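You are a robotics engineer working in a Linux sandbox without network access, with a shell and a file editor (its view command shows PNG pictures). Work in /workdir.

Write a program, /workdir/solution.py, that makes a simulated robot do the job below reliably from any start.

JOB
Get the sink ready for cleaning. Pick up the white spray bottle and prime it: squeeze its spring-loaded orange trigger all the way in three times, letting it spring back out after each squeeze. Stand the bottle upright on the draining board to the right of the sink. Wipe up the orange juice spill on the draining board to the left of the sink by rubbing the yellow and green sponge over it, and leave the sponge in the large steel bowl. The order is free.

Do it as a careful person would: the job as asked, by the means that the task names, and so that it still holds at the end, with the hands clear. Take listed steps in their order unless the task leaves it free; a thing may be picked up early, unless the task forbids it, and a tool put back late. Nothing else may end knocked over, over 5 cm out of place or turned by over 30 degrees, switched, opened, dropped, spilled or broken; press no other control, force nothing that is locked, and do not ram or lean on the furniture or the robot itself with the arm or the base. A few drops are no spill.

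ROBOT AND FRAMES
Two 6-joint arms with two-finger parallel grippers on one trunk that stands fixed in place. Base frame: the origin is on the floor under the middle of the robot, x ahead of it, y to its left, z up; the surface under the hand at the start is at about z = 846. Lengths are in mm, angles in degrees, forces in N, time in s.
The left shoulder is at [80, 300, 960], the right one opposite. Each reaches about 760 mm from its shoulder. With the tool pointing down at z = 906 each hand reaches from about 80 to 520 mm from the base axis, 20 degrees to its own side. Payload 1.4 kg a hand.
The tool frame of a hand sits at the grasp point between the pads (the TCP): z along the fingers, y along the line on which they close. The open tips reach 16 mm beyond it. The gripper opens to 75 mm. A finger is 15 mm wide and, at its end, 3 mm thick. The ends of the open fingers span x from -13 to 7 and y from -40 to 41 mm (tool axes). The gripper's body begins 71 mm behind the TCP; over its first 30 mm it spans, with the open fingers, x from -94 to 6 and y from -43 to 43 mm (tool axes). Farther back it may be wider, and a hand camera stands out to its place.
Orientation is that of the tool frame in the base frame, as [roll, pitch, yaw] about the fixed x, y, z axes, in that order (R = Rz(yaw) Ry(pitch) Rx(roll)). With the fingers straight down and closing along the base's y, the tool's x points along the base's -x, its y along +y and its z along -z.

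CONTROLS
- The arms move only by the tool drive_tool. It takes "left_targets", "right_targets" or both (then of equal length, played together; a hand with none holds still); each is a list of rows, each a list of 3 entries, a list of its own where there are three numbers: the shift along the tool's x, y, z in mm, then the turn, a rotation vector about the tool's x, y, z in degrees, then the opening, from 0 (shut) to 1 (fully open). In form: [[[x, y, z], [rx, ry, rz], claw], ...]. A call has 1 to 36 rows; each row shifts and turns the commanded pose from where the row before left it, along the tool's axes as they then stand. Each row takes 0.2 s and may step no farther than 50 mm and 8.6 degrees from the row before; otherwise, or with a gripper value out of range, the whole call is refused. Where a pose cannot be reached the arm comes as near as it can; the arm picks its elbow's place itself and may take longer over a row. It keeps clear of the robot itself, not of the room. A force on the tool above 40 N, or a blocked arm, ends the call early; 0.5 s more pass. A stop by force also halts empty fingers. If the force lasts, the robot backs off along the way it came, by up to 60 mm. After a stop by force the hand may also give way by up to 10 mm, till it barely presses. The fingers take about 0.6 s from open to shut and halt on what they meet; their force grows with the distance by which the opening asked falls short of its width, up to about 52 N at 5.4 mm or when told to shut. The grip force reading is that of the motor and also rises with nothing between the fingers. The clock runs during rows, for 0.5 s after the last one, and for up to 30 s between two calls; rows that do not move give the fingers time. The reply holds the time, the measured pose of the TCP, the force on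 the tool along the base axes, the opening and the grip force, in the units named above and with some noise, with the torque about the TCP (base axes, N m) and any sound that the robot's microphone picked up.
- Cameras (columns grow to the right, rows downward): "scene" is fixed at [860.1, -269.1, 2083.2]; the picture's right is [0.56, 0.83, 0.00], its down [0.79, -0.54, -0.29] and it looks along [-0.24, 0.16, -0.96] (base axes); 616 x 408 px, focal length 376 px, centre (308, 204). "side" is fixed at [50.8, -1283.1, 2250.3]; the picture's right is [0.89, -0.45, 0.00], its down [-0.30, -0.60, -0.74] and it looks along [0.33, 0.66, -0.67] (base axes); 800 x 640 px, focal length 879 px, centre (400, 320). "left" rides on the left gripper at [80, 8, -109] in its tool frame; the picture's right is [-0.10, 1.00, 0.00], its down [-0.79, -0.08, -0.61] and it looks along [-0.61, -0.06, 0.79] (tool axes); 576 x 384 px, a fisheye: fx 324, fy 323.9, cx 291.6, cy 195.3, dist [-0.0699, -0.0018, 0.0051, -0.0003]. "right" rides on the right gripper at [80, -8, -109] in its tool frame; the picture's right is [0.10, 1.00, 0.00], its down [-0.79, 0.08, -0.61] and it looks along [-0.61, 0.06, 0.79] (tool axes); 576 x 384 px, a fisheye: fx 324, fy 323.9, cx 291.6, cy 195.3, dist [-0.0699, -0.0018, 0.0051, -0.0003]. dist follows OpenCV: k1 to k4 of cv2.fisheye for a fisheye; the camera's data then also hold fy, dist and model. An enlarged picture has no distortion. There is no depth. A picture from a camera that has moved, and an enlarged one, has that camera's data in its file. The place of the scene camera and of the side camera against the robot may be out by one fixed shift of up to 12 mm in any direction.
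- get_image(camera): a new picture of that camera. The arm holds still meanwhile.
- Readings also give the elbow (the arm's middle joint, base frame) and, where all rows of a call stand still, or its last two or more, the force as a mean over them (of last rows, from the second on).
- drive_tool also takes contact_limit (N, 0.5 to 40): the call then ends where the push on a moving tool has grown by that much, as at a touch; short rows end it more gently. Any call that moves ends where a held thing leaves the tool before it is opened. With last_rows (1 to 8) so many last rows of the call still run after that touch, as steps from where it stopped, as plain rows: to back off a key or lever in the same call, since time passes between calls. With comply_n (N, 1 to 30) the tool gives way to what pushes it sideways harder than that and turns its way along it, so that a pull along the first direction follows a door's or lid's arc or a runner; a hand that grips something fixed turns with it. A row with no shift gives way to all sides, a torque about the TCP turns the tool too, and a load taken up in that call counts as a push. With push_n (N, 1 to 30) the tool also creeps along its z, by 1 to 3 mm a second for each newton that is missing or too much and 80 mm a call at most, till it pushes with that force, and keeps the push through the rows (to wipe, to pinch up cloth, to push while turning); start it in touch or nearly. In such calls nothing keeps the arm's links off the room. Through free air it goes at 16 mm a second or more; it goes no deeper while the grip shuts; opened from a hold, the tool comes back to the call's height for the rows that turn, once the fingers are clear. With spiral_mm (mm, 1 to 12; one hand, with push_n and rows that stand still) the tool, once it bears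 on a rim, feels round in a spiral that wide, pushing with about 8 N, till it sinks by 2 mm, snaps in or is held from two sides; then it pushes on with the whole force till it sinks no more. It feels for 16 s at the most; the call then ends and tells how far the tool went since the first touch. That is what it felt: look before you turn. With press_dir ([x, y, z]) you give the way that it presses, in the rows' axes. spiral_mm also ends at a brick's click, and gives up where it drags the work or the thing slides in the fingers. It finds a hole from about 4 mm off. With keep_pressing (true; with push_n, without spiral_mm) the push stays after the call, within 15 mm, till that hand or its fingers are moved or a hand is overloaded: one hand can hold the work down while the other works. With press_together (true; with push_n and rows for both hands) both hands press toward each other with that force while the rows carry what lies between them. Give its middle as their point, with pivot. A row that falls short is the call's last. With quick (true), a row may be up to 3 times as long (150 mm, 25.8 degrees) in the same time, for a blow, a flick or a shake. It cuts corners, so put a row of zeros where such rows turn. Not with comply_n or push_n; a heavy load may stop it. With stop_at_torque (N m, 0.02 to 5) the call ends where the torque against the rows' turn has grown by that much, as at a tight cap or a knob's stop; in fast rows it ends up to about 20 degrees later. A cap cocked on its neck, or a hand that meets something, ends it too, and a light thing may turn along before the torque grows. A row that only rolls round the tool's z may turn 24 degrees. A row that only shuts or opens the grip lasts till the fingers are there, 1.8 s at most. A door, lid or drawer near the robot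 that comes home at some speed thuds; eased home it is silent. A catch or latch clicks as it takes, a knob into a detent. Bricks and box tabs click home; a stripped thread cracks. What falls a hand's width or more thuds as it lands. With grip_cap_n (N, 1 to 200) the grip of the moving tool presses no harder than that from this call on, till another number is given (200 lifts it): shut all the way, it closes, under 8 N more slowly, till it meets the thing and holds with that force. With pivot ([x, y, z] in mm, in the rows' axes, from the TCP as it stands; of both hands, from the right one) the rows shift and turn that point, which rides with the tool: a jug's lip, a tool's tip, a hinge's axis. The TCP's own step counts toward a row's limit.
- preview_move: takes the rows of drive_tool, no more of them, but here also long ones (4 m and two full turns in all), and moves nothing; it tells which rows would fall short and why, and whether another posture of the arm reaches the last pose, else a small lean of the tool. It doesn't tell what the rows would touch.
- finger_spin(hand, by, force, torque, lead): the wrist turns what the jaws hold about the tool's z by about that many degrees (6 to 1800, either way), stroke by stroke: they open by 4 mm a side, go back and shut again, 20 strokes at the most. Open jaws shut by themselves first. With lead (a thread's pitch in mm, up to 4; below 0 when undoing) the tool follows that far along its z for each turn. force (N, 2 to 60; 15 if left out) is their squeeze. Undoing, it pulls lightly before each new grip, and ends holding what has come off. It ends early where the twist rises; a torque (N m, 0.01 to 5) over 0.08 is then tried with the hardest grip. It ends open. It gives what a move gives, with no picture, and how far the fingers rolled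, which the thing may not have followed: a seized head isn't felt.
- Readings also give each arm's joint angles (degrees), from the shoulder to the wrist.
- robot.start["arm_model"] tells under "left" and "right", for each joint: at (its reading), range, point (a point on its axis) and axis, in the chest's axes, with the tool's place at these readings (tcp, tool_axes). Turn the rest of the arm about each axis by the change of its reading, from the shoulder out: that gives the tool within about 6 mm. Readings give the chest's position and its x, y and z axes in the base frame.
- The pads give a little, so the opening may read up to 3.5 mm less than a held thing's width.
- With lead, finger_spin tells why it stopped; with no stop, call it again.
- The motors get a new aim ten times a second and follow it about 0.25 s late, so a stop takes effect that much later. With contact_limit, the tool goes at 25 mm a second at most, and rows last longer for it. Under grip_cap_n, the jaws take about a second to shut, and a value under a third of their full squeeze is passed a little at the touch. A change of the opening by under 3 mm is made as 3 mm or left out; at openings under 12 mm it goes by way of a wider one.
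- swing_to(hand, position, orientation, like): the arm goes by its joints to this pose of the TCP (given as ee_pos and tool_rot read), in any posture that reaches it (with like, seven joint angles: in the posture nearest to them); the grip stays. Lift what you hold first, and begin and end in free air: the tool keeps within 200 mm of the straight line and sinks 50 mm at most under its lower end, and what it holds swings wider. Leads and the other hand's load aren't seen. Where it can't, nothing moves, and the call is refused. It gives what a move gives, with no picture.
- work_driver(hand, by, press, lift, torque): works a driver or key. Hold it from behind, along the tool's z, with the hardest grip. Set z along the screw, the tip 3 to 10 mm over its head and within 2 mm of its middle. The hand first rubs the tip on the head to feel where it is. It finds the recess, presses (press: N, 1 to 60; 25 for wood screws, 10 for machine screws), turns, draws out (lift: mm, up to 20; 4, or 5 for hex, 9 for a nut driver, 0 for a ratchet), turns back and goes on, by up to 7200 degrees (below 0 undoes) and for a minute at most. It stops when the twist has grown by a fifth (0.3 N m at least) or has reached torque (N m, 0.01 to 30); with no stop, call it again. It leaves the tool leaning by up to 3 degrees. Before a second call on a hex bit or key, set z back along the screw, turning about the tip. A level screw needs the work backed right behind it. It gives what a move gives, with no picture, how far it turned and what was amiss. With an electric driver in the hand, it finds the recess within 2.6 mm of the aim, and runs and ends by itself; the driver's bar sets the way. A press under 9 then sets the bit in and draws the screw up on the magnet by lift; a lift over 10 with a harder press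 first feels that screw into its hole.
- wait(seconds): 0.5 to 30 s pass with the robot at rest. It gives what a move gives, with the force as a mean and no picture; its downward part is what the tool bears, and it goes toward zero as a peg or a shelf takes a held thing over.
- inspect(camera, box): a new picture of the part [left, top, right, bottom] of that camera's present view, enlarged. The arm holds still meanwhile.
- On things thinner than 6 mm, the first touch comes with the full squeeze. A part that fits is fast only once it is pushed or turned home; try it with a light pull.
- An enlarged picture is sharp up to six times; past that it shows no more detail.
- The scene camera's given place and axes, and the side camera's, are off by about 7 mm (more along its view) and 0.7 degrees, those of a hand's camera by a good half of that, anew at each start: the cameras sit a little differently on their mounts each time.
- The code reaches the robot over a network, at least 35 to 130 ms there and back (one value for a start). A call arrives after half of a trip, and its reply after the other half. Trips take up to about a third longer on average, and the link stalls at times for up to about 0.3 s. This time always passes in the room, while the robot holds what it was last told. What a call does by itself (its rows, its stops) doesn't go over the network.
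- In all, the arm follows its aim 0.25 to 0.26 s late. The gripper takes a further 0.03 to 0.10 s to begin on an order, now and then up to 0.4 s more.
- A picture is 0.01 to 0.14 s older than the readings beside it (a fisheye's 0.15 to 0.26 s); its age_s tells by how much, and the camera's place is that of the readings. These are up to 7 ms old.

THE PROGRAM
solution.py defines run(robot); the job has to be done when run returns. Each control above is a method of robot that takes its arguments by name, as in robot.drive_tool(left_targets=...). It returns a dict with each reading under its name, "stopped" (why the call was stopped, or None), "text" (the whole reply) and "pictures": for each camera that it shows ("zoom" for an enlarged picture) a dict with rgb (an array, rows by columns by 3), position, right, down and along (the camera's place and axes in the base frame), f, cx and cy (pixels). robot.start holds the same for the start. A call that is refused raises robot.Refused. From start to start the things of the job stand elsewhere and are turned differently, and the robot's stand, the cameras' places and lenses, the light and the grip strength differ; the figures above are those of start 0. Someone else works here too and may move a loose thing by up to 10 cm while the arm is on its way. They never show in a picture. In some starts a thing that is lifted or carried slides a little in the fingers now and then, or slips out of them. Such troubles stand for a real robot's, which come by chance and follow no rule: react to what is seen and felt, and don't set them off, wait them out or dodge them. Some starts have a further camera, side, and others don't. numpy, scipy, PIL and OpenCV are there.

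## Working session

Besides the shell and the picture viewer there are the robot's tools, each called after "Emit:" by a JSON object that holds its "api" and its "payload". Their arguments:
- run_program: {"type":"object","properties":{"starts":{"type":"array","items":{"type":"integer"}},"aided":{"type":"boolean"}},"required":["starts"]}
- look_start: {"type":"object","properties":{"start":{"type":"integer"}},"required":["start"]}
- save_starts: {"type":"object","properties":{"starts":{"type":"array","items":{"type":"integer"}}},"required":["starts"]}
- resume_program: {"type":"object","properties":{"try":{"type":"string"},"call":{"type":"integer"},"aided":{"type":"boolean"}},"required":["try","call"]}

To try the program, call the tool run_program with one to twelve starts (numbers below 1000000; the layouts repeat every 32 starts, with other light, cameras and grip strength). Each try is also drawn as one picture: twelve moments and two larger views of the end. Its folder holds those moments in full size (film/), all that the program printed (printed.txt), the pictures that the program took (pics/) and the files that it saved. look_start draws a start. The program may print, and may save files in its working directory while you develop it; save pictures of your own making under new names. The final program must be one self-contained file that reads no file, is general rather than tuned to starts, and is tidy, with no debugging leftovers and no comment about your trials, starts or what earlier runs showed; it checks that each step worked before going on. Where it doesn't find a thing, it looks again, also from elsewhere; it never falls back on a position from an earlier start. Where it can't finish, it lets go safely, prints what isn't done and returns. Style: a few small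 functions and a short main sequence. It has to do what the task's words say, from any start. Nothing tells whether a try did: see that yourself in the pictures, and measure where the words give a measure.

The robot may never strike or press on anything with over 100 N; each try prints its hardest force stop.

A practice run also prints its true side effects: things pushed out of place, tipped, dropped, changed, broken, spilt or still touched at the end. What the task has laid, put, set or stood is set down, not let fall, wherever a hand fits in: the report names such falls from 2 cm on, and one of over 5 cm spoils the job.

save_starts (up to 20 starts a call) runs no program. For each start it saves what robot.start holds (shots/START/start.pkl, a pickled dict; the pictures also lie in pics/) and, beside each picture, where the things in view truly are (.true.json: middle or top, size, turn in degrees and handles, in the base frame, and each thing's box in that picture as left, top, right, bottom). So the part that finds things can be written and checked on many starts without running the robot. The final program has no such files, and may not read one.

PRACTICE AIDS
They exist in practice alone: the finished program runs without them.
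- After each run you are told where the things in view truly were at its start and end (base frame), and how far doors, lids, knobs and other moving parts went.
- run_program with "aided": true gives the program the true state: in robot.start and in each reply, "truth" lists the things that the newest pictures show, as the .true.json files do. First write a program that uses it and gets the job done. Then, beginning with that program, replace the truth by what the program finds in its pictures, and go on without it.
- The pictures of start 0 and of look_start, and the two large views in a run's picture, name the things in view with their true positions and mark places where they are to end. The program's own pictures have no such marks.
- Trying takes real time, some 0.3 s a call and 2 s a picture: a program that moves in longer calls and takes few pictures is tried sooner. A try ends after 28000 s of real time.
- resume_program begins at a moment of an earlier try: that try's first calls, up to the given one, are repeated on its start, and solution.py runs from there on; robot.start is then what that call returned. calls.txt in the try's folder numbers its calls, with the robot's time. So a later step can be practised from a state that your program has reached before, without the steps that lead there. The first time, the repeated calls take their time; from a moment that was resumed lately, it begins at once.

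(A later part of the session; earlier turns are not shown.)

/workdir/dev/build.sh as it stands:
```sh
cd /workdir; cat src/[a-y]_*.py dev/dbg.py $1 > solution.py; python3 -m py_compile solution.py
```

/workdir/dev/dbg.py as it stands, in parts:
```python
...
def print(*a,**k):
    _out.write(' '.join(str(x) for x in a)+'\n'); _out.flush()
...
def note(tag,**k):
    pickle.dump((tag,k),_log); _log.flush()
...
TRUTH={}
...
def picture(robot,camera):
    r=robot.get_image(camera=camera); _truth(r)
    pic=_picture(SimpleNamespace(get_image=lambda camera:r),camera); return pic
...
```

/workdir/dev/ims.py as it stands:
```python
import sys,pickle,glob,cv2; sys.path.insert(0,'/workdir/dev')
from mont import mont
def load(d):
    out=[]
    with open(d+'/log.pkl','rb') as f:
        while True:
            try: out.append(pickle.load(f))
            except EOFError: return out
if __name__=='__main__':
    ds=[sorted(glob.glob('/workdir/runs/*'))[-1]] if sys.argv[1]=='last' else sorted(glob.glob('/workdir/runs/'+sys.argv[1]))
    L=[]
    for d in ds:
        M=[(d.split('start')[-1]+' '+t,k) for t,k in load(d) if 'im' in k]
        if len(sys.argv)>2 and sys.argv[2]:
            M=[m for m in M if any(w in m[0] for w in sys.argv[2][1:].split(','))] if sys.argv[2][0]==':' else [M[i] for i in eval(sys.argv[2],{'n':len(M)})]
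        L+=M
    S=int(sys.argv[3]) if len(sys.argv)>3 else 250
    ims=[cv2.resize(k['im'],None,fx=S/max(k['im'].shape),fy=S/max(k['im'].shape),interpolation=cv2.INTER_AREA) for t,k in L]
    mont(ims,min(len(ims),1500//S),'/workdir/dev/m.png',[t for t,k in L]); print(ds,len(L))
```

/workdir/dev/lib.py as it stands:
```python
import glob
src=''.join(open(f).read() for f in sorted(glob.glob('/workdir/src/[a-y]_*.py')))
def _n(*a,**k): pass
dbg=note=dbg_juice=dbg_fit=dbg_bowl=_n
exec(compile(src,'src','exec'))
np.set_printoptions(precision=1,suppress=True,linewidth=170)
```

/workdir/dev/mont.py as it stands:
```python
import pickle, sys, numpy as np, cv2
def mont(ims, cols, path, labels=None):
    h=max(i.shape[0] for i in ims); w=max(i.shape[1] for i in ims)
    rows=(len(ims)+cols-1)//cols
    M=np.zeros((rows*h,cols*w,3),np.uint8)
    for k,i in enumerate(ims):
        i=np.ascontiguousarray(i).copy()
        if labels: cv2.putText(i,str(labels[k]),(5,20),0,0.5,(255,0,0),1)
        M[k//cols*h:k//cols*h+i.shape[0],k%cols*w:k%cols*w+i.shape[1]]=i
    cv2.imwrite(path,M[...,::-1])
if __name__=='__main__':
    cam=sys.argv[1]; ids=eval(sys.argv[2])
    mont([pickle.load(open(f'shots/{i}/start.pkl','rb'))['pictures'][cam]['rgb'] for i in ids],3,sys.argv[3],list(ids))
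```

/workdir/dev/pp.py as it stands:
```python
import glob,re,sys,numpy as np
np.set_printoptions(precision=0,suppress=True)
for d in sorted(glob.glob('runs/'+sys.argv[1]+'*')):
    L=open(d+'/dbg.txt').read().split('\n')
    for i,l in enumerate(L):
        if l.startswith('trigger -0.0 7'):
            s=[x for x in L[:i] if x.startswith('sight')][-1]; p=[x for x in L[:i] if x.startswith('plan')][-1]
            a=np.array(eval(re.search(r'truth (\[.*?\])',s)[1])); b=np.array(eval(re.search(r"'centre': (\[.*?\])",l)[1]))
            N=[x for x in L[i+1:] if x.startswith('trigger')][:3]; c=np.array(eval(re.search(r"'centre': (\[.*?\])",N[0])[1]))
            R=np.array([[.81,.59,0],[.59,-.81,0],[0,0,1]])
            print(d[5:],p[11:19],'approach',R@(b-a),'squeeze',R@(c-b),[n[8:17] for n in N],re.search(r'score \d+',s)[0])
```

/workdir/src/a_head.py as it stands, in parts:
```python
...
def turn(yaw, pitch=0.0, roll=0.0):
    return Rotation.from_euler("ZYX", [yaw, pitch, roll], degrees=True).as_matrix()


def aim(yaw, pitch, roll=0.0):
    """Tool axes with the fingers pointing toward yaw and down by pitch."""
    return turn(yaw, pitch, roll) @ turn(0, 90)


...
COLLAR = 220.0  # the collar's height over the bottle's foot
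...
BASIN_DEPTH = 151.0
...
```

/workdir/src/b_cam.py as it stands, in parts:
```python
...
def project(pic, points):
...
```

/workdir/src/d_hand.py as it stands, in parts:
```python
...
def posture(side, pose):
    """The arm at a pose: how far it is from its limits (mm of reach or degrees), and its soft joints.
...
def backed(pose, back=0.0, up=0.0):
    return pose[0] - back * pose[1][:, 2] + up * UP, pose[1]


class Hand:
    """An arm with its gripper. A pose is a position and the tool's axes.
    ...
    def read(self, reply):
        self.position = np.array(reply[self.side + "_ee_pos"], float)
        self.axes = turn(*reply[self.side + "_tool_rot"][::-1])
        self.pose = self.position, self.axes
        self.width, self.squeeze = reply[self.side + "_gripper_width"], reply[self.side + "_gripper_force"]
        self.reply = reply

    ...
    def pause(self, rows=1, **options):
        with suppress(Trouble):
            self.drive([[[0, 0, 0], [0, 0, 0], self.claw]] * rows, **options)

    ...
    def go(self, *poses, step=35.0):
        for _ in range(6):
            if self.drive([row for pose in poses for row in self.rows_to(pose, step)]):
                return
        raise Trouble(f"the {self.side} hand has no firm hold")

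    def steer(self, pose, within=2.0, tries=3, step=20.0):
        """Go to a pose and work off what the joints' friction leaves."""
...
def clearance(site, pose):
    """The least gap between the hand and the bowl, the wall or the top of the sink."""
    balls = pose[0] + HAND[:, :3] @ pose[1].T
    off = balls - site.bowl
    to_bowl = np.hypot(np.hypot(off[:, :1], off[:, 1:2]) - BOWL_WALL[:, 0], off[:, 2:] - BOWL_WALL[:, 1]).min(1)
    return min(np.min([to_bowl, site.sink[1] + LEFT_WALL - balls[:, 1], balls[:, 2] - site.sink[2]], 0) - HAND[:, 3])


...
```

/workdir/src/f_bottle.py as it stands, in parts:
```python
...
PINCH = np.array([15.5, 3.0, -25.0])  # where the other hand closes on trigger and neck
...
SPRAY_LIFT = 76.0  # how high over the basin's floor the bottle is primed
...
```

```bash
cd /workdir && grep -h '^sink' runs/030*/dbg.txt runs/027*/dbg.txt runs/028*/dbg.txt | cut -c1-40; cat > dev/t_clear.py <<'P'
exec(open('/workdir/dev/lib.py').read())
for sink in ([580,-20,846],[620,-40,846],[600,0,846],[640,-60,846],[640,30,846],[560,30,846]):
    site=SimpleNamespace(sink=np.array(sink,float),right=SimpleNamespace(side='right'),left=SimpleNamespace(side='left'))
    site.bowl=site.sink+[50,400,145]
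    b=(site.sink+[-115,-105,COLLAR+SPRAY_LIFT-BASIN_DEPTH],turn(36))
    out=[]
    for pitch in (6,3,0,-3,-6):
        yaw=26; p=(b[0]+turn(yaw)@PINCH,aim(yaw-90,pitch))
        ps=[p,backed(p,35),backed(p,65),backed(p,110,10),backed(p,110,60)]
        out.append((pitch,int(min(posture('left',q)[0] for q in ps)),int(min(clearance(site,q) for q in ps))))
    print(sink,out)
P
python3 dev/t_clear.py; for i in 026 027 028 030; do python3 dev/pp.py $i; done
```

```text
sink [594.  48. 847.] [605.0, -335.0, 84
sink [602.   68.  847.2] [605.0, -335.0,
sink [612. -46. 841.] [605.0, -435.0, 84
sink [614.   46.  846.2] [605.0, -335.0,
sink [614.   50.  846.9] [605.0, -335.0,
sink [608.   96.  846.5] [605.0, -285.0,
sink [600.   50.  846.3] [605.0, -335.0,
sink [646.   46.  846.7] [655.0, -335.0,
sink [620. -38. 840.] [605.0, -435.0, 84
sink [614.  -54.  846.9] [605.0, -435.0,
sink [650.   52.  846.8] [655.0, -335.0,
sink [658.   62.  846.6] [655.0, -335.0,
sink [596.  -48.  839.8] [605.0, -435.0,
sink [614.  46. 847.] [605.0, -335.0, 84
sink [606.    8.  847.2] [605.0, -385.0,
sink [650.   48.  846.5] [655.0, -335.0,
sink [660.   50.  846.6] [655.0, -335.0,
sink [616.   98.  847.2] [605.0, -285.0,
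sink [596.   58.  846.4] [605.0, -335.0,
sink [614.   48.  845.6] [605.0, -335.0,
sink [656.    0.  847.2] [655.0, -385.0,
sink [596. -60. 847.] [605.0, -435.0, 84
sink [598.    2.  847.4] [605.0, -385.0,
sink [650.   98.  848.9] [655.0, -285.0,
sink [594.  48. 847.] [605.0, -335.0, 84
sink [602.   68.  847.2] [605.0, -335.0,
sink [606.   92.  847.9] [605.0, -285.0,
sink [622.   44.  846.8] [605.0, -335.0,
sink [652.   44.  847.8] [655.0, -335.0,
sink [660.   0. 847.] [655.0, -385.0, 84
[580, -20, 846] [(6, 33, 22), (3, 30, 15), (0, 24, 9), (-3, 16, 0), (-6, 7, -9)]
[620, -40, 846] [(6, 40, 22), (3, 37, 15), (0, 29, 9), (-3, 21, 0), (-6, 13, -9)]
[600, 0, 846] [(6, 35, 22), (3, 32, 15), (0, 25, 9), (-3, 16, 0), (-6, 8, -9)]
[640, -60, 846] [(6, 41, 22), (3, 39, 15), (0, 32, 9), (-3, 24, 0), (-6, 16, -9)]
[640, 30, 846] [(6, 30, 22), (3, 29, 15), (0, 28, 9), (-3, 19, 0), (-6, 10, -9)]
[560, 30, 846] [(6, 23, 22), (3, 21, 15), (0, 19, 9), (-3, 12, 0), (-6, 2, -9)]
026_start18 (0, 40)  approach [0. 0. 0.] squeeze [ 1. -0.  1.] ['20.0 54.0', '20.0 54.0', '20.0 54.0'] score 1121
026_start22 (12, 40) approach [-1.  3. -1.] squeeze [ 1. -0.  1.] ['20.0 52.8', '20.0 52.8', '20.0 52.5'] score 1348
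026_start29 (0, 30)  approach [1. 1. 1.] squeeze [2. 1. 1.] ['20.0 53.5', '20.0 52.9', '20.0 52.7'] score 1172
026_start39 (0, 40)  approach [-1.  5.  0.] squeeze [3. 1. 1.] ['20.0 53.1', '20.0 53.0', '20.0 52.6'] score 1156
026_start75 (0, 40)  approach [0. 0. 0.] squeeze [ 1. -0.  0.] ['20.0 53.5', '20.0 53.2', '20.0 53.2'] score 1195
027_start100 (0, 35)  approach [0. 0. 0.] squeeze [2. 1. 0.] ['20.0 53.6', '20.0 53.3', '20.0 53.3'] score 1132
027_start101 (-22, 30 approach [-0.  2.  0.] squeeze [2. 1. 1.] ['20.0 53.3', '20.0 52.8', '20.0 52.8'] score 1228
027_start102 (12, 30) approach [-0.  4.  0.] squeeze [2. 1. 1.] ['20.0 52.1', '20.0 51.8', '20.0 51.5'] score 1192
027_start103 (-12, 40 approach [-2. 10.  0.] squeeze [2. 2. 1.] ['20.0 52.8', '20.0 52.5', '20.0 52.5'] score 1042
027_start106 (0, 40)  approach [-0.  2.  0.] squeeze [2. 1. 1.] ['20.0 51.7', '20.0 51.7', '20.0 51.7'] score 1380
027_start108 (0, 30)  approach [-0.  4.  0.] squeeze [1. 1. 1.] ['20.0 53.0', '20.0 53.0', '20.0 53.0'] score 1195
027_start109 (-22, 30 approach [0. 0. 0.] squeeze [1. 1. 1.] ['20.0 53.5', '20.0 53.2', '20.0 53.2'] score 1143
027_start41 (0, 35)  approach [0. 3. 0.] squeeze [2. 1. 1.] ['20.0 51.9', '20.0 51.7', '20.0 51.4'] score 1076
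027_start60 (0, 35)  approach [-1.  3.  0.] squeeze [3. 1. 1.] ['20.0 51.0', '20.0 51.0', '20.0 50.8'] score 1198
027_start66 (0, 40)  approach [-1.  4.  0.] squeeze [2. 0. 1.] ['20.0 53.1', '20.0 52.9', '20.0 52.9'] score 1077
028_start128 (0, 35)  approach [-0.  2.  0.] squeeze [1. 2. 1.] ['20.0 53.2', '20.0 53.5', '20.0 53.5'] score 1259
028_start129 (0, 40)  approach [-1.  7.  1.] squeeze [2. 0. 1.] ['20.0 52.3', '20.0 51.7', '20.0 51.7'] score 1190
028_start131 (0, 30)  approach [-1.  2.  0.] squeeze [2. 2. 0.] ['20.0 53.0', '20.0 52.8', '20.0 52.7'] score 1112
028_start136 (-12, 30 approach [0. 1. 0.] squeeze [1. 1. 1.] ['20.0 53.6', '20.0 53.6', '20.0 53.6'] score 1247
028_start143 (0, 35)  approach [-1.  1.  0.] squeeze [3. 1. 1.] ['20.0 54.6', '12.6 57.6', '13.0 57.5'] score 1211
028_start144 (-12, 40 approach [-0.  4.  0.] squeeze [2. 2. 1.] ['20.0 52.8', '20.0 52.8', '20.0 52.5'] score 1296
028_start145 (0, 40)  approach [-1.  5.  0.] squeeze [2. 0. 1.] ['20.0 52.4', '20.0 52.4', '20.0 52.4'] score 1298
028_start147 (-12, 30 approach [-1.  3.  0.] squeeze [2. 2. 1.] ['20.0 54.5', '20.0 54.3', '20.0 54.0'] score 1059
028_start148 (0, 35)  approach [-2.  5.  0.] squeeze [3. 1. 2.] ['20.0 51.5', '20.0 51.3', '20.0 51.1'] score 1241
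030_start142 (0, 40)  approach [0. 0. 0.] squeeze [ 1. -0.  1.] ['20.0 51.8', '20.0 51.8', '20.0 52.1'] score 1181
030_start143 (-12, 40 approach [ 1. -1.  0.] squeeze [1. 1. 1.] ['20.0 53.2', '20.0 53.3', '20.0 53.3'] score 1257
030_start149 (0, 40)  approach [1. 1. 0.] squeeze [ 1. -1.  1.] ['20.0 52.9', '20.0 52.6', '20.0 52.6'] score 965
030_start151 (0, 40)  approach [1. 1. 0.] squeeze [0. 0. 1.] ['20.0 53.2', '20.0 53.6', '20.0 53.6'] score 1105
030_start152 (0, 40)  approach [0. 0. 1.] squeeze [ 1. -0.  1.] ['20.0 51.1', '20.0 51.1', '20.0 50.8'] score 1243
030_start153 (0, 35)  approach [ 1. -1.  1.] squeeze [2. 0. 1.] ['20.0 49.3', '20.0 49.4', '20.0 49.4'] score 1243
030_start154 (0, 35)  approach [0. 0. 1.] squeeze [2. 1. 0.] ['20.0 51.8', '20.0 51.3', '20.0 51.3'] score 1389
030_start155 (-12, 30 approach [0. 0. 0.] squeeze [2. 2. 2.] ['20.0 50.5', '20.0 50.5', '20.0 50.8'] score 1201
030_start158 (0, 40)  approach [-5. 19.  0.] squeeze [ 3. -0.  1.] ['20.0 51.5', '20.0 51.2', '20.0 51.2'] score 1095
030_start161 (0, 40)  approach [1. 1. 0.] squeeze [ 1. -1.  1.] ['20.0 51.7', '20.0 51.7', '20.0 51.8'] score 1219
```

```bash
cd /workdir && cat > dev/x_pinch.py <<'P'
def run(robot):
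    h=Hand(robot,'left'); h.pause(); base=h.pose
    p0=np.array([502.3,-167,989.5]); r0=np.array(h.reply['right_ee_pos'])
    for pitch,dy,roll in ((0,-10,0),(0,-5,0),(2,-10,0),(6,-10,5),(6,-10,-5),(6,-4,0),(6,-10,0)):
        r1=np.array(h.reply['right_ee_pos']); yaw=35.6+dy
        goal=(p0+(r1-r0)*1.4+turn(yaw)@PINCH,aim(yaw-90,pitch,roll))
        h.steer(backed(goal,35),within=2)
        for back in range(24,-9,-3):
            h.steer(backed(goal,back),within=2,tries=2)
            if np.linalg.norm(np.array(h.reply['right_ee_pos'])-r1)>0.7: break
        picture(robot,'left'); t=TRUTH['spray bottle']
        print('TEST',pitch,dy,roll,'touch at',back,(h.position-goal[0])@goal[1],t['centre'],t['yaw'],t['tilt'],h.reply['right_ee_pos'])
        note('r',im=picture(robot,'right')['rgb'][::-1,::-1])
        h.go(backed(goal,35))
P
sh dev/build.sh dev/x_pinch.py
```

```text
(no output)
```

Emit:
{"api": "resume_program", "payload": {"try": "030_start158", "call": 46, "aided": true}}

```text
start 158: the program ran to its end; ended at 128 s after 64 calls; force stops 0; side effects: spray is still touched; sponge was laid on the spill, not wiped over it; picture: runs/032_start158/film.png
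truly, at the start (base frame, mm): spray bottle middle [589.0, -129.0, 832.0], turned 152.0 degrees; spray bottle trigger middle [622.0, -146.0, 922.0], turned to -0.0 degrees (shut 0.0, open 20.0); right draining board top [605.0, -435.0, 846.0], turned -90.0 degrees; sponge middle [394.0, 422.0, 863.0]; large steel bowl middle [675.0, 371.0, 919.0], turned -90.0 degrees; black cupboard door middle [321.0, 231.0, 473.0], turned to 0.0 degrees (shut 0.0, open 92.0); white cupboard door middle [321.0, -311.0, 473.0], turned to 0.0 degrees (shut 0.0, open 110.0); stop cock middle [203.0, 552.0, 1160.0], turned to 90.0 degrees (shut 0.0, open 90.0)
truly, at the end (base frame, mm): spray bottle middle [507.0, -155.0, 889.0], turned -145.0 degrees; spray bottle trigger middle [539.0, -133.0, 979.0], turned to -0.0 degrees (shut 0.0, open 20.0); right draining board top [605.0, -435.0, 846.0], turned -90.0 degrees; sponge middle [394.0, 422.0, 863.0]; large steel bowl middle [675.0, 371.0, 919.0], turned -90.0 degrees; tap lever middle [865.0, -62.0, 1234.0], turned to 0.0 degrees (shut 0.0, open 90.0)
truly, parts that move: spray bottle trigger turns from 0 (shut) to 20 (open) degrees: -0 at the start, -0 to -0 on the way, -0 at the end; black cupboard door turns from 0 (shut) to 92 (open) degrees: 0 at the start, 0 to 0 on the way, 0 at the end; white cupboard door turns from 0 (shut) to 110 (open) degrees: 0 at the start, 0 to 0 on the way, 0 at the end; stop cock turns from 0 (shut) to 90 (open) degrees: 90 at the start, 90 to 90 on the way, 90 at the end; tap lever turns from 0 (shut) to 90 (open) degrees: 0 at the start, 0 to 0 on the way, 0 at the end
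```

```bash
cd /workdir && grep TEST runs/032*/dbg.txt; python3 dev/ims.py '032*' ':r' 500
```

```text
TEST 0 -10 0 touch at 18 [  0.5  -0.8 -18.8] [502.0, -147.0, 886.0] -144.0 2 [509.6, -143.3, 1009.9]
TEST 0 -5 0 touch at 18 [ -0.7  -0.6 -17.5] [503.0, -148.0, 887.0] -144.0 2 [510.2, -144.3, 1010.6]
TEST 2 -10 0 touch at 24 [ -0.7   0.9 -24.8] [504.0, -149.0, 888.0] -144.0 2 [510.5, -144.4, 1011.3]
TEST 6 -10 5 touch at 24 [ -4.3   1.3 -24.2] [504.0, -150.0, 888.0] -144.0 2 [510.8, -144.8, 1011.9]
TEST 6 -10 -5 touch at 24 [ -5.2  -0.3 -25. ] [506.0, -153.0, 889.0] -145.0 1 [512.0, -147.0, 1012.8]
TEST 6 -4 0 touch at 24 [ -2.3  -0.5 -24.2] [507.0, -155.0, 889.0] -145.0 1 [512.7, -148.3, 1013.1]
TEST 6 -10 0 touch at 18 [  1.5   1.  -17.8] [508.0, -157.0, 889.0] -145.0 1 [512.9, -149.9, 1013.3]
['/workdir/runs/032_start158'] 7
```

View /workdir/dev/m.png

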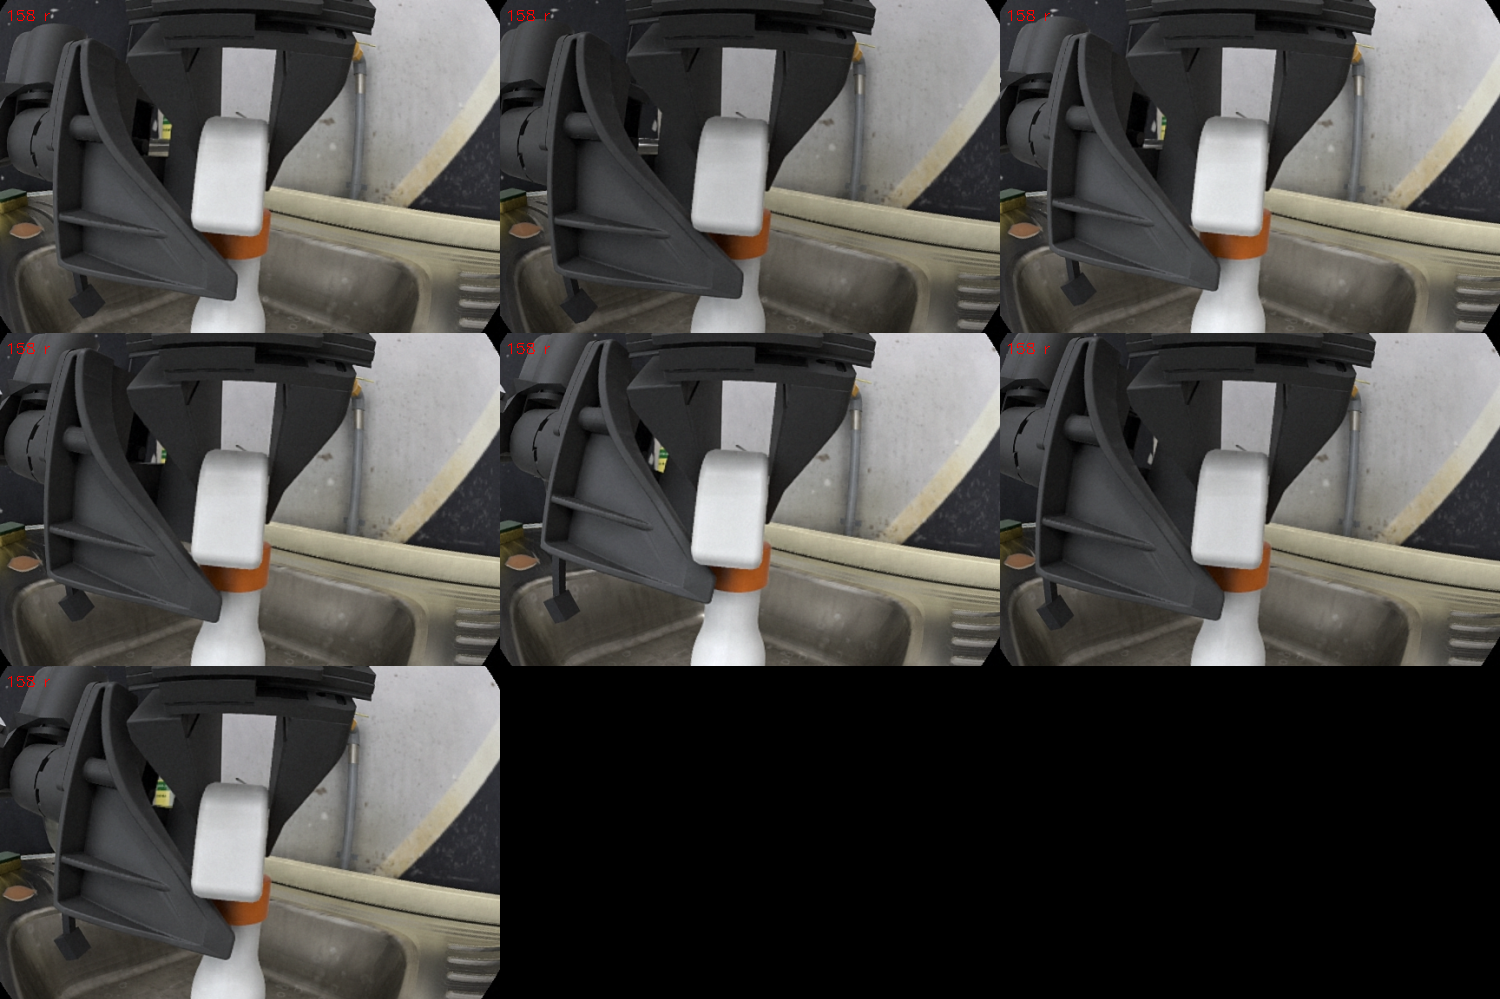

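```bash
cd /workdir && cat > dev/x_pinch.py <<'P'
def run(robot):
    h=Hand(robot,'left'); h.pause(); base=h.pose
    p0=np.array([502.3,-167,989.5]); r0=np.array(h.reply['right_ee_pos'])
    for dx,dz in ((-4,0),(4,0),(0,-7),(0,0)):
        r1=np.array(h.reply['right_ee_pos']); yaw=35.6-10
        goal=(p0+(r1-r0)*1.4+turn(yaw)@(PINCH+[dx,0,dz]),aim(yaw-90,6,0))
        h.steer(backed(goal,40),within=1.2)
        for back in range(30,-7,-3):
            h.steer(backed(goal,back),within=1.5,tries=2)
            if np.linalg.norm(np.array(h.reply['right_ee_pos'])-r1)>0.7: break
        picture(robot,'left'); t=TRUTH['spray bottle']
        print('TEST',dx,dz,'touch at',back,(h.position-goal[0])@goal[1],t['centre'],t['yaw'],t['tilt'],h.reply['right_ee_pos'])
        note('r',im=picture(robot,'right')['rgb'][::-1,::-1]); note('r',im=picture(robot,'left')['rgb'][::-1,::-1])
        p=p0+[0,0,0]; pic=picture(robot,'side')
        u,v=project(pic,p); k=90*pic['f']/np.linalg.norm(p-pic['position'])
        r=robot.inspect(camera='side',box=[int(u-1.5*k),int(v-k),int(u+1.5*k),int(v+k)]); note('r',im=r['pictures']['zoom']['rgb'])
        h.go(backed(goal,40))
P
sh dev/build.sh dev/x_pinch.py
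```

```text
(no output)
```

Emit:
{"api": "resume_program", "payload": {"try": "030_start158", "call": 46, "aided": true}}

```text
start 158: the program ran to its end; ended at 112 s after 50 calls; force stops 0; side effects: spray is still touched; sponge was laid on the spill, not wiped over it; picture: runs/033_start158/film.png
truly, at the start (base frame, mm): spray bottle middle [589.0, -129.0, 832.0], turned 152.0 degrees; spray bottle trigger middle [622.0, -146.0, 922.0], turned to -0.0 degrees (shut 0.0, open 20.0); right draining board top [605.0, -435.0, 846.0], turned -90.0 degrees; sponge middle [394.0, 422.0, 863.0]; large steel bowl middle [675.0, 371.0, 919.0], turned -90.0 degrees; black cupboard door middle [321.0, 231.0, 473.0], turned to 0.0 degrees (shut 0.0, open 92.0); white cupboard door middle [321.0, -311.0, 473.0], turned to 0.0 degrees (shut 0.0, open 110.0); stop cock middle [203.0, 552.0, 1160.0], turned to 90.0 degrees (shut 0.0, open 90.0)
truly, at the end (base frame, mm): spray bottle middle [500.0, -148.0, 887.0], turned -144.0 degrees; spray bottle trigger middle [533.0, -126.0, 976.0], turned to -0.0 degrees (shut 0.0, open 20.0); right draining board top [605.0, -435.0, 846.0], turned -90.0 degrees; sponge middle [394.0, 422.0, 863.0]; large steel bowl middle [675.0, 371.0, 919.0], turned -90.0 degrees; tap lever middle [865.0, -62.0, 1234.0], turned to 0.0 degrees (shut 0.0, open 90.0)
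truly, parts that move: spray bottle trigger turns from 0 (shut) to 20 (open) degrees: -0 at the start, -0 to -0 on the way, -0 at the end; black cupboard door turns from 0 (shut) to 92 (open) degrees: 0 at the start, 0 to 0 on the way, 0 at the end; white cupboard door turns from 0 (shut) to 110 (open) degrees: 0 at the start, 0 to 0 on the way, 0 at the end; stop cock turns from 0 (shut) to 90 (open) degrees: 90 at the start, 90 to 90 on the way, 90 at the end; tap lever turns from 0 (shut) to 90 (open) degrees: 0 at the start, 0 to 0 on the way, 0 at the end
```

```bash
cd /workdir && grep TEST runs/033*/dbg.txt; python3 dev/ims.py '033*' ':r' 500
```

```text
TEST -4 0 touch at 18 [ -0.6   0.6 -18.9] [502.0, -148.0, 886.0] -144.0 2 [509.5, -144.0, 1009.9]
TEST 4 0 touch at 27 [  0.4  -0.7 -28. ] [499.0, -148.0, 886.0] -144.0 2 [508.0, -143.3, 1009.7]
TEST 0 -7 touch at 30 [ -0.6   0.5 -31. ] [500.0, -148.0, 886.0] -144.0 2 [507.9, -143.8, 1010.2]
TEST 0 0 touch at 30 [ -5.4   1.5 -31.7] [500.0, -148.0, 887.0] -144.0 2 [508.4, -143.9, 1010.8]
['/workdir/runs/033_start158'] 12
```

View /workdir/dev/m.png

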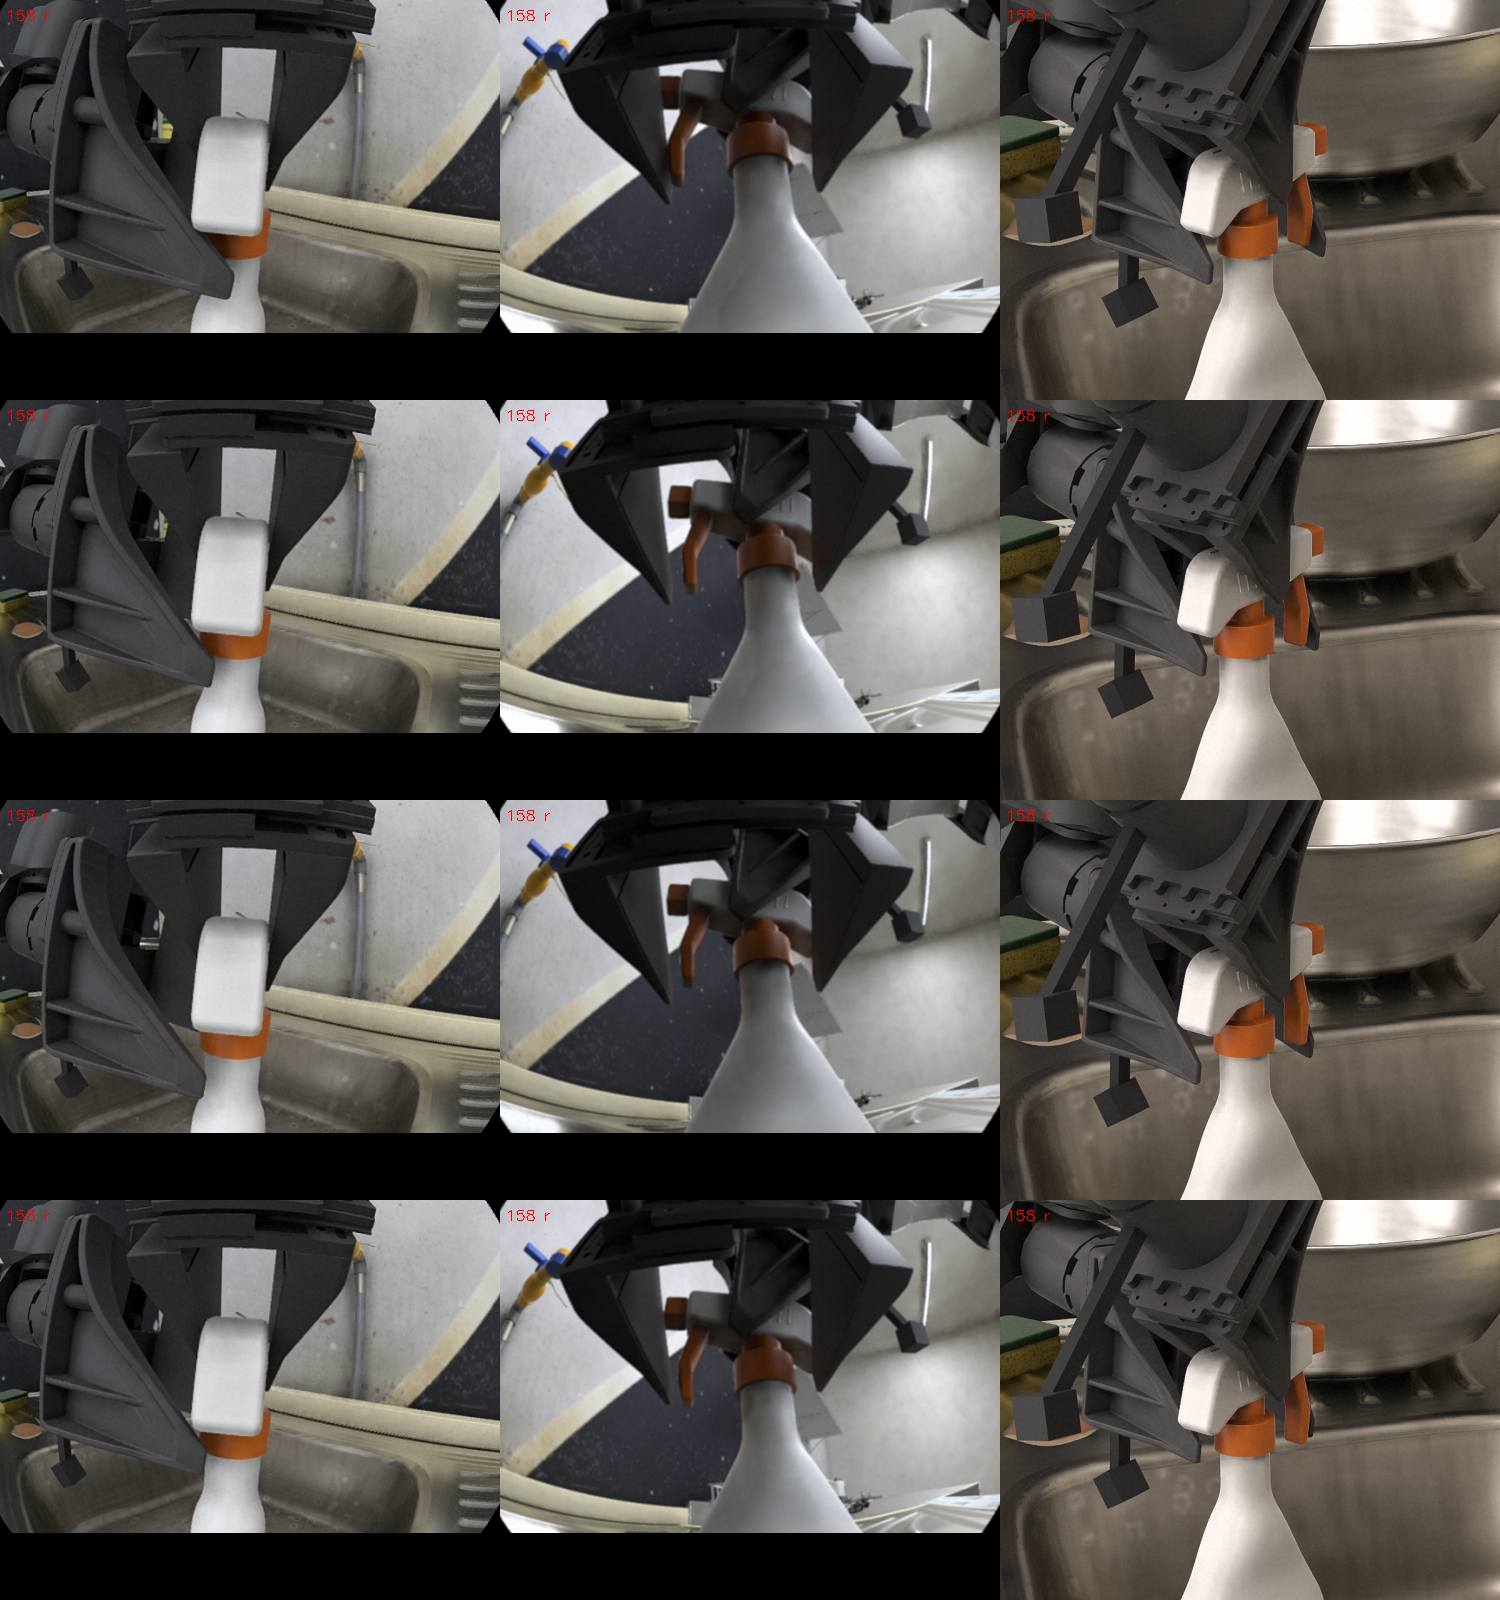

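```bash
cd /workdir && cat > dev/x_pinch.py <<'P'
def run(robot):
    h=Hand(robot,'left'); h.pause(); base=h.pose
    p0=np.array([502.3,-167,989.5]); r0=np.array(h.reply['right_ee_pos'])
    for dx,dz,pitch,dy in ((0,0,0,-10),(0,-7,6,-10),(4,0,6,-10),(-4,0,6,-10),(0,0,6,-3),(0,0,6,-10)):
        r1=np.array(h.reply['right_ee_pos']); yaw=35.6+dy
        goal=(p0+(r1-r0)*1.4+turn(yaw)@(PINCH+[dx,0,dz]),aim(yaw-90,pitch,0))
        h.steer(backed(goal,40),within=1.2); log=[]
        for back in range(30,-7,-3):
            r1=np.array(h.reply['right_ee_pos'])
            h.steer(backed(goal,back),within=1.5,tries=2)
            d=(np.array(h.reply['right_ee_pos'])-r1)@goal[1][:,2]; log.append(round(float(d),1))
            if d>1.0: break
        picture(robot,'left'); t=TRUTH['spray bottle']
        print('TEST',dx,dz,pitch,dy,'touch at',back,log,(h.position-goal[0])@goal[1],t['centre'],t['yaw'],t['tilt'],h.reply['right_ee_pos'])
        note('r',im=picture(robot,'right')['rgb'][::-1,::-1]); note('r',im=picture(robot,'left')['rgb'][::-1,::-1])
        h.go(backed(goal,40))
P
sh dev/build.sh dev/x_pinch.py
```

```text
(no output)
```

Emit:
{"api": "resume_program", "payload": {"try": "030_start158", "call": 46, "aided": true}}

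```text
start 158: the program ran to its end; ended at 150 s after 95 calls; force stops 0; side effects: spray is still touched; sponge was laid on the spill, not wiped over it; picture: runs/034_start158/film.png
truly, at the start (base frame, mm): spray bottle middle [589.0, -129.0, 832.0], turned 152.0 degrees; spray bottle trigger middle [622.0, -146.0, 922.0], turned to -0.0 degrees (shut 0.0, open 20.0); right draining board top [605.0, -435.0, 846.0], turned -90.0 degrees; sponge middle [394.0, 422.0, 863.0]; large steel bowl middle [675.0, 371.0, 919.0], turned -90.0 degrees; black cupboard door middle [321.0, 231.0, 473.0], turned to 0.0 degrees (shut 0.0, open 92.0); white cupboard door middle [321.0, -311.0, 473.0], turned to 0.0 degrees (shut 0.0, open 110.0); stop cock middle [203.0, 552.0, 1160.0], turned to 90.0 degrees (shut 0.0, open 90.0)
truly, at the end (base frame, mm): spray bottle middle [503.0, -154.0, 889.0], turned -145.0 degrees; spray bottle trigger middle [536.0, -132.0, 978.0], turned to -0.0 degrees (shut 0.0, open 20.0); right draining board top [605.0, -435.0, 846.0], turned -90.0 degrees; sponge middle [394.0, 422.0, 863.0]; large steel bowl middle [675.0, 371.0, 919.0], turned -90.0 degrees; tap lever middle [865.0, -62.0, 1234.0], turned to 0.0 degrees (shut 0.0, open 90.0)
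truly, parts that move: spray bottle trigger turns from 0 (shut) to 20 (open) degrees: -0 at the start, -0 to -0 on the way, -0 at the end; black cupboard door turns from 0 (shut) to 92 (open) degrees: 0 at the start, 0 to 0 on the way, 0 at the end; white cupboard door turns from 0 (shut) to 110 (open) degrees: 0 at the start, 0 to 0 on the way, 0 at the end; stop cock turns from 0 (shut) to 90 (open) degrees: 90 at the start, 90 to 90 on the way, 90 at the end; tap lever turns from 0 (shut) to 90 (open) degrees: 0 at the start, 0 to 0 on the way, 0 at the end
```

```bash
cd /workdir && grep TEST runs/034*/dbg.txt; python3 dev/ims.py '034*' ':r' 400
```

```text
TEST 0 0 0 -10 touch at 9 [0.0, 0.0, 0.0, 0.0, 0.0, 0.0, 0.5, 1.3] [ 1.3  0.4 -9. ] [503.0, -151.0, 886.0] -145.0 2 [510.4, -145.1, 1010.5]
TEST 0 -7 6 -10 touch at 6 [-0.1, 0.0, -0.1, 0.0, -0.0, 0.0, 0.1, 0.9, 1.4] [ 3.8 -0.1 -6.4] [505.0, -154.0, 888.0] -145.0 2 [511.3, -147.2, 1011.6]
TEST 4 0 6 -10 touch at 18 [-0.1, -0.2, -0.1, 0.0, 1.3] [  1.4   1.  -17.2] [505.0, -154.0, 888.0] -145.0 2 [511.4, -147.8, 1012.3]
TEST -4 0 6 -10 touch at 18 [-0.1, 0.0, -0.0, -0.0, 1.4] [  0.8  -0.  -18.2] [506.0, -156.0, 889.0] -145.0 2 [511.3, -148.8, 1012.7]
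TEST 0 0 6 -3 touch at 30 [4.3] [ -6.7  -1.1 -29.9] [503.0, -156.0, 888.0] -145.0 2 [509.7, -148.4, 1011.6]
TEST 0 0 6 -10 touch at 15 [-0.1, -0.2, -0.1, -0.1, 0.1, 1.5] [  1.1   1.1 -15.5] [506.0, -157.0, 889.0] -145.0 2 [511.3, -149.3, 1013.0]
['/workdir/runs/034_start158'] 12
```

View /workdir/dev/m.png

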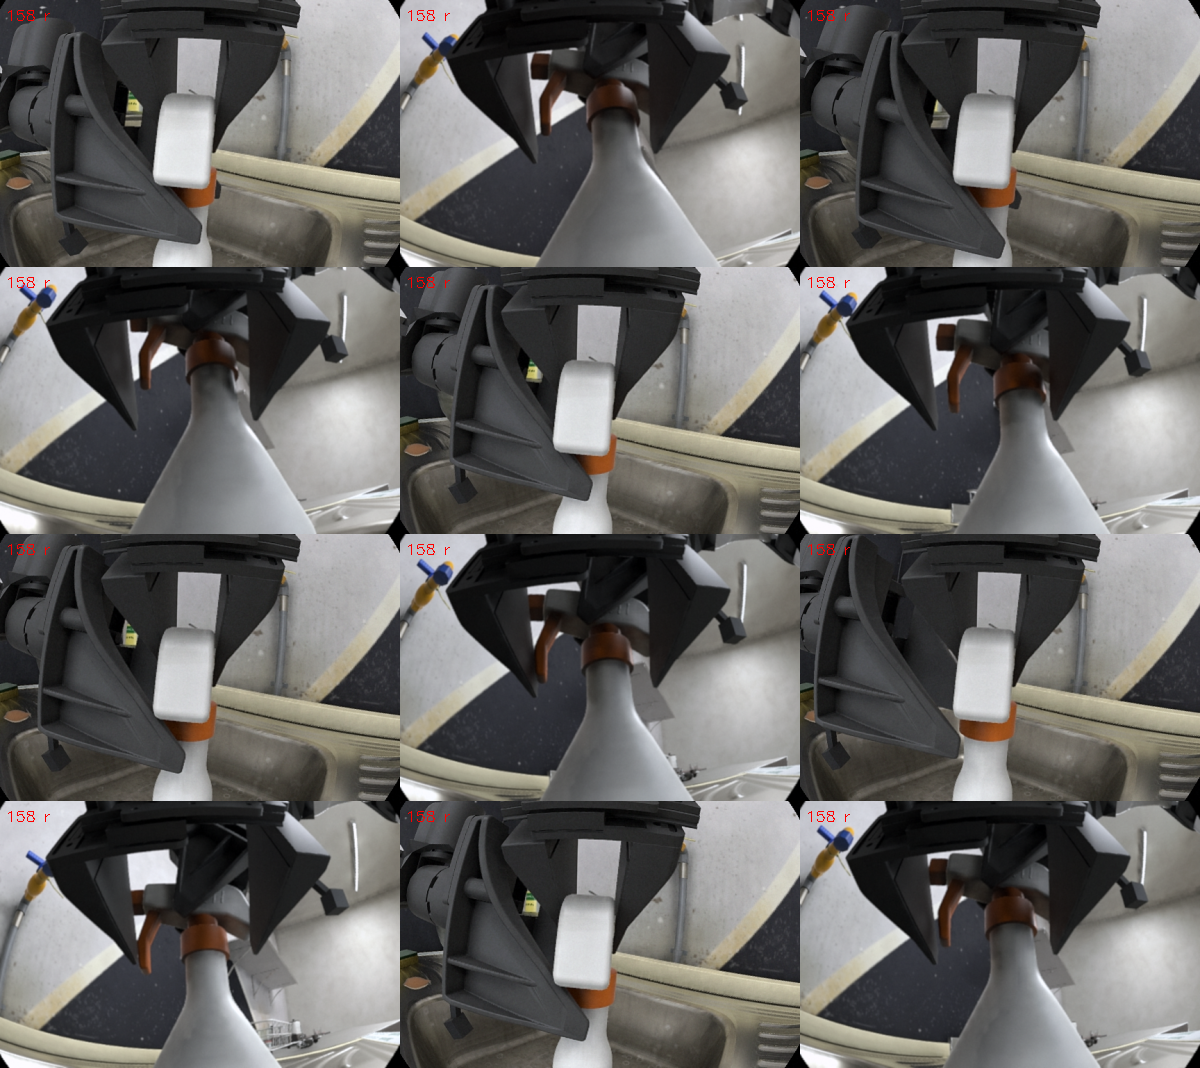

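```bash
cd /workdir && grep -E '^lens|^sight|^lifted|^trigger' runs/030_start158/dbg.txt | cut -c1-250; echo; grep -h '^lens' runs/030*/dbg.txt; cat dev/dbg.py | head -90
```

```text
lens left [-3.9  0.  16.5] 0.52
lens right [-2.1 -3.9  4. ] 0.63
sight right score 645 [ 596.5 -126.7  920.5] yaw -27.9 in tool [-17.   -9.7 121.7] truth [589.0, -129.0, 832.0] 152.0 0
sight right score 509 [ 594.  -126.3  920.3] yaw -27.7 in tool [10.3  2.  91.9] truth [589.0, -129.0, 832.0] 152.0 0
sight right score 507 [ 593.7 -127.1  920.4] yaw -27.2 in tool [18.8  1.6 58.8] truth [589.0, -129.0, 832.0] 152.0 0
sight right score 549 [ 592.3 -127.5  920.4] yaw -27.3 in tool [29.3 -1.2 23.7] truth [589.0, -129.0, 832.0] 152.0 0
lifted [ 509.4 -143.1 1007.5] bottle [[501.0, -147.0, 883.0], -144.0, 2] sponge [394.0, 422.0, 863.0] [875.0, 850.0, 851.0, 876.0] bowl [[675.0, 371.0, 919.0], 0]
sight left score 1315 [ 500.7 -166.4  985.5] yaw 35.6 in tool [-23.9 -36.9 129.5] truth [501.0, -147.0, 884.0] -144.0 2
sight left score 1371 [ 500.9 -166.3  987.9] yaw 35.4 in tool [-27.2 -14.9  65.3] truth [501.0, -147.0, 885.0] -144.0 2
sight left score 1095 [ 502.3 -167.   989.5] yaw 36.2 in tool [-24.6 -14.2  36.6] truth [501.0, -147.0, 885.0] -144.0 2
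trigger -0.0 74.9 {'name': 'spray bottle', 'centre': [508.0, -165.0, 885.0], 'size': [111.0, 58.0, 270.0], 'yaw': -146.0, 'tilt': 2, 'foot_top_z': [748.0, 1022.0]}
trigger 20.0 51.5 {'name': 'spray bottle', 'centre': [510.0, -163.0, 886.0], 'size': [111.0, 58.0, 270.0], 'yaw': -146.0, 'tilt': 2, 'foot_top_z': [749.0, 1023.0]}
trigger 20.0 51.2 {'name': 'spray bottle', 'centre': [510.0, -163.0, 886.0], 'size': [111.0, 58.0, 270.0], 'yaw': -146.0, 'tilt': 2, 'foot_top_z': [750.0, 1023.0]}
trigger 20.0 51.2 {'name': 'spray bottle', 'centre': [511.0, -163.0, 887.0], 'size': [111.0, 58.0, 270.0], 'yaw': -146.0, 'tilt': 1, 'foot_top_z': [751.0, 1024.0]}

lens left [0.  2.4 2.5] 0.78
lens right [-6.3  3.   3.5] 0.69
lens left [-1.2  2.4 -1.5] 0.77
lens right [ 3.3  0.3 -2.5] 0.69
lens left [ 1.5  3.6 -3. ] 0.68
lens right [-6.3 -0.6  3.5] 0.66
lens left [1.2 1.8 6.5] 0.74
lens right [ 3. -0.  6.] 0.7
lens left [ 2.4  0.9 -6. ] 0.73
lens right [ 0.3 -1.5 -3.5] 0.69
lens left [-0.9  0.  -4.5] 0.73
lens right [-3.3  3.   6.5] 0.71
lens left [-4.2  4.8  4. ] 0.79
lens right [ 3.6 -2.1  5. ] 0.72
lens left [ 3.3 -1.2 -1. ] 0.75
lens right [ 1.5  1.5 -2. ] 0.68
lens left [-3.9  0.  16.5] 0.52
lens right [-2.1 -3.9  4. ] 0.63
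lens left [ 1.2  0.6 -3. ] 0.5
lens right [-0.3  0.9 -6. ] 0.71

# ---- development logging
import pickle, time as _time
np.set_printoptions(precision=1,suppress=True,linewidth=170)
_out=open('dbg.txt','w')
def print(*a,**k):
    _out.write(' '.join(str(x) for x in a)+'\n'); _out.flush()
dbg=print
_log=open('log.pkl','wb')
def note(tag,**k):
    pickle.dump((tag,k),_log); _log.flush()
def _eul(A): return Rotation.from_matrix(A@turn(0,-90)).as_euler('ZYX',degrees=True)
TRUTH={}
def _truth(r):
    for t in r.get('truth',[]): TRUTH[t['name']]=t
_drive=Hand.drive
def _d(self,rows,**o):
    try: return _drive(self,rows,**o)
    finally:
        r=self.reply; _truth(r)
        extra=[l for l in r['text'].split('\n') if not l.startswith(('left_','right_','time','chest','left joints allow','right joints allow'))]
        if len(rows)>1 or extra or any(rows[0][0]): print(f"  {self.side[0]} t{r['time']:.1f} n{len(rows)} p{self.position} e{_eul(self.axes)} lag{self.command[0]-self.position} {_eul(self.command[1])-_eul(self.axes)} w{self.width} g{r[self.side+'_gripper_force']} f{np.array(r[self.side+'_ft_force'])}",o or '',extra or '')
Hand.drive=_d
_picture=picture
def picture(robot,camera):
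    r=robot.get_image(camera=camera); _truth(r)
    pic=_picture(SimpleNamespace(get_image=lambda camera:r),camera); return pic
_look=Hand.look
def _l(self):
    self.pic=_look(self); return self.pic
Hand.look=_l
def overlay(view,parts,P,A):
    c=draw(view,parts,P,A); im=view['rgb'].copy(); im[view['seen']<.5]//=2; im[cv2.morphologyEx(c,cv2.MORPH_GRADIENT,np.ones((2,2)))>0]=[255,0,255]; return im
def dbg_fit(hand,tag,score,pose,parts=None):
    if pose is None: print(tag,hand.side,'none'); note(tag,pic=hand.pic,im=hand.pic['rgb'][::-1,::-1],hp=hand.pose); return
    P,A=pose; t=TRUTH.get('sponge' if parts else 'spray bottle',{})
    print(tag,hand.side,'score',round(score),P,'yaw',bearing(A[:,0]).round(1),'in tool',(P-hand.position)@hand.axes,'truth',t.get('centre'),t.get('yaw'),t.get('tilt'))
    note(tag,pic=hand.pic,im=overlay(close_up(hand.pic,P,80,2),parts or BOTTLE,P,A),P=P,A=A,hp=hand.pose,score=score)
def dbg_zoom(robot,p,tag,h=70):
    for cam in('side','scene'):
        if cam in robot.start['pictures']:
            pic=robot.start['pictures'][cam]; u,v=project(pic,p); k=h*pic['f']/np.linalg.norm(p-pic['position'])*1.3
            try: r=robot.inspect(camera=cam,box=[int(u-k),int(v-k),int(u+k),int(v+k)]); note(tag,im=r['pictures']['zoom']['rgb'])
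            except Exception as e: print('zoom',e)
            break
def dbg_pinch(site,bottle):
    if 'truth' not in site.left.robot.start: return
    pic=site.left.look(); print('trigger',TRUTH.get('spray bottle trigger',{}).get('now'),site.left.width,TRUTH.get('spray bottle'))
    note('pinch',pic=pic,im=close_up(pic,bottle[0],80,2)['rgb'],hp=site.left.pose,P=bottle[0],A=bottle[1])
def dbg_state(hand,tag):
    if 'truth' not in hand.robot.start: return
    pic=picture(hand.robot,hand.side); b=TRUTH.get('spray bottle',{}); sp=TRUTH.get('sponge',{})
    print(tag,hand.position,'bottle',[b.get(k) for k in ('centre','yaw','tilt')],'sponge',sp.get('centre'),[c[2] for c in sp.get('corners',[])],'bowl',[TRUTH.get('large steel bowl',{}).get(k) for k in('centre','tilt')])
    if tag!='rub': note(tag,im=pic['rgb'][::-1,::-1])
def dbg_juice(pic,top,juice):
    im=top['rgb'].copy(); im[top['seen']<.99]//=2; im[cv2.morphologyEx(np.uint8(juice),cv2.MORPH_GRADIENT,np.ones((2,2)))>0]=[255,0,255]
    P=top['grid'][juice]; print('juice',len(P)*4,'mm2',*((P.min(0),P.max(0)) if len(P) else ())); note('juice',pic=pic,im=cv2.resize(im[::-1,::-1],None,fx=2,fy=2))
def dbg_bowl(pic,B,s):
    im=pic['rgb'].copy(); im[pic['seen']<.5]//=2; ring=drum((0,203,203),count=60); ring[:,2]+=ring[:,:2]@B[3:]
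    for u,v in project(pic,ring+B[:3]): cv2.circle(im,(int(u),int(v)),1,(255,0,255),-1)
    print('bowl',B[:3],B[3:]*57,round(s,2),TRUTH.get('large steel bowl',{}).get('centre')); note('bowl',pic=pic,im=im[::-1,::-1],B=B)
def dbg_back(site):
    if 'truth' not in site.left.robot.start: return
    picture(site.left.robot,'left'); print('back',TRUTH.get('spray bottle trigger',{}).get('now'),site.left.width)
```

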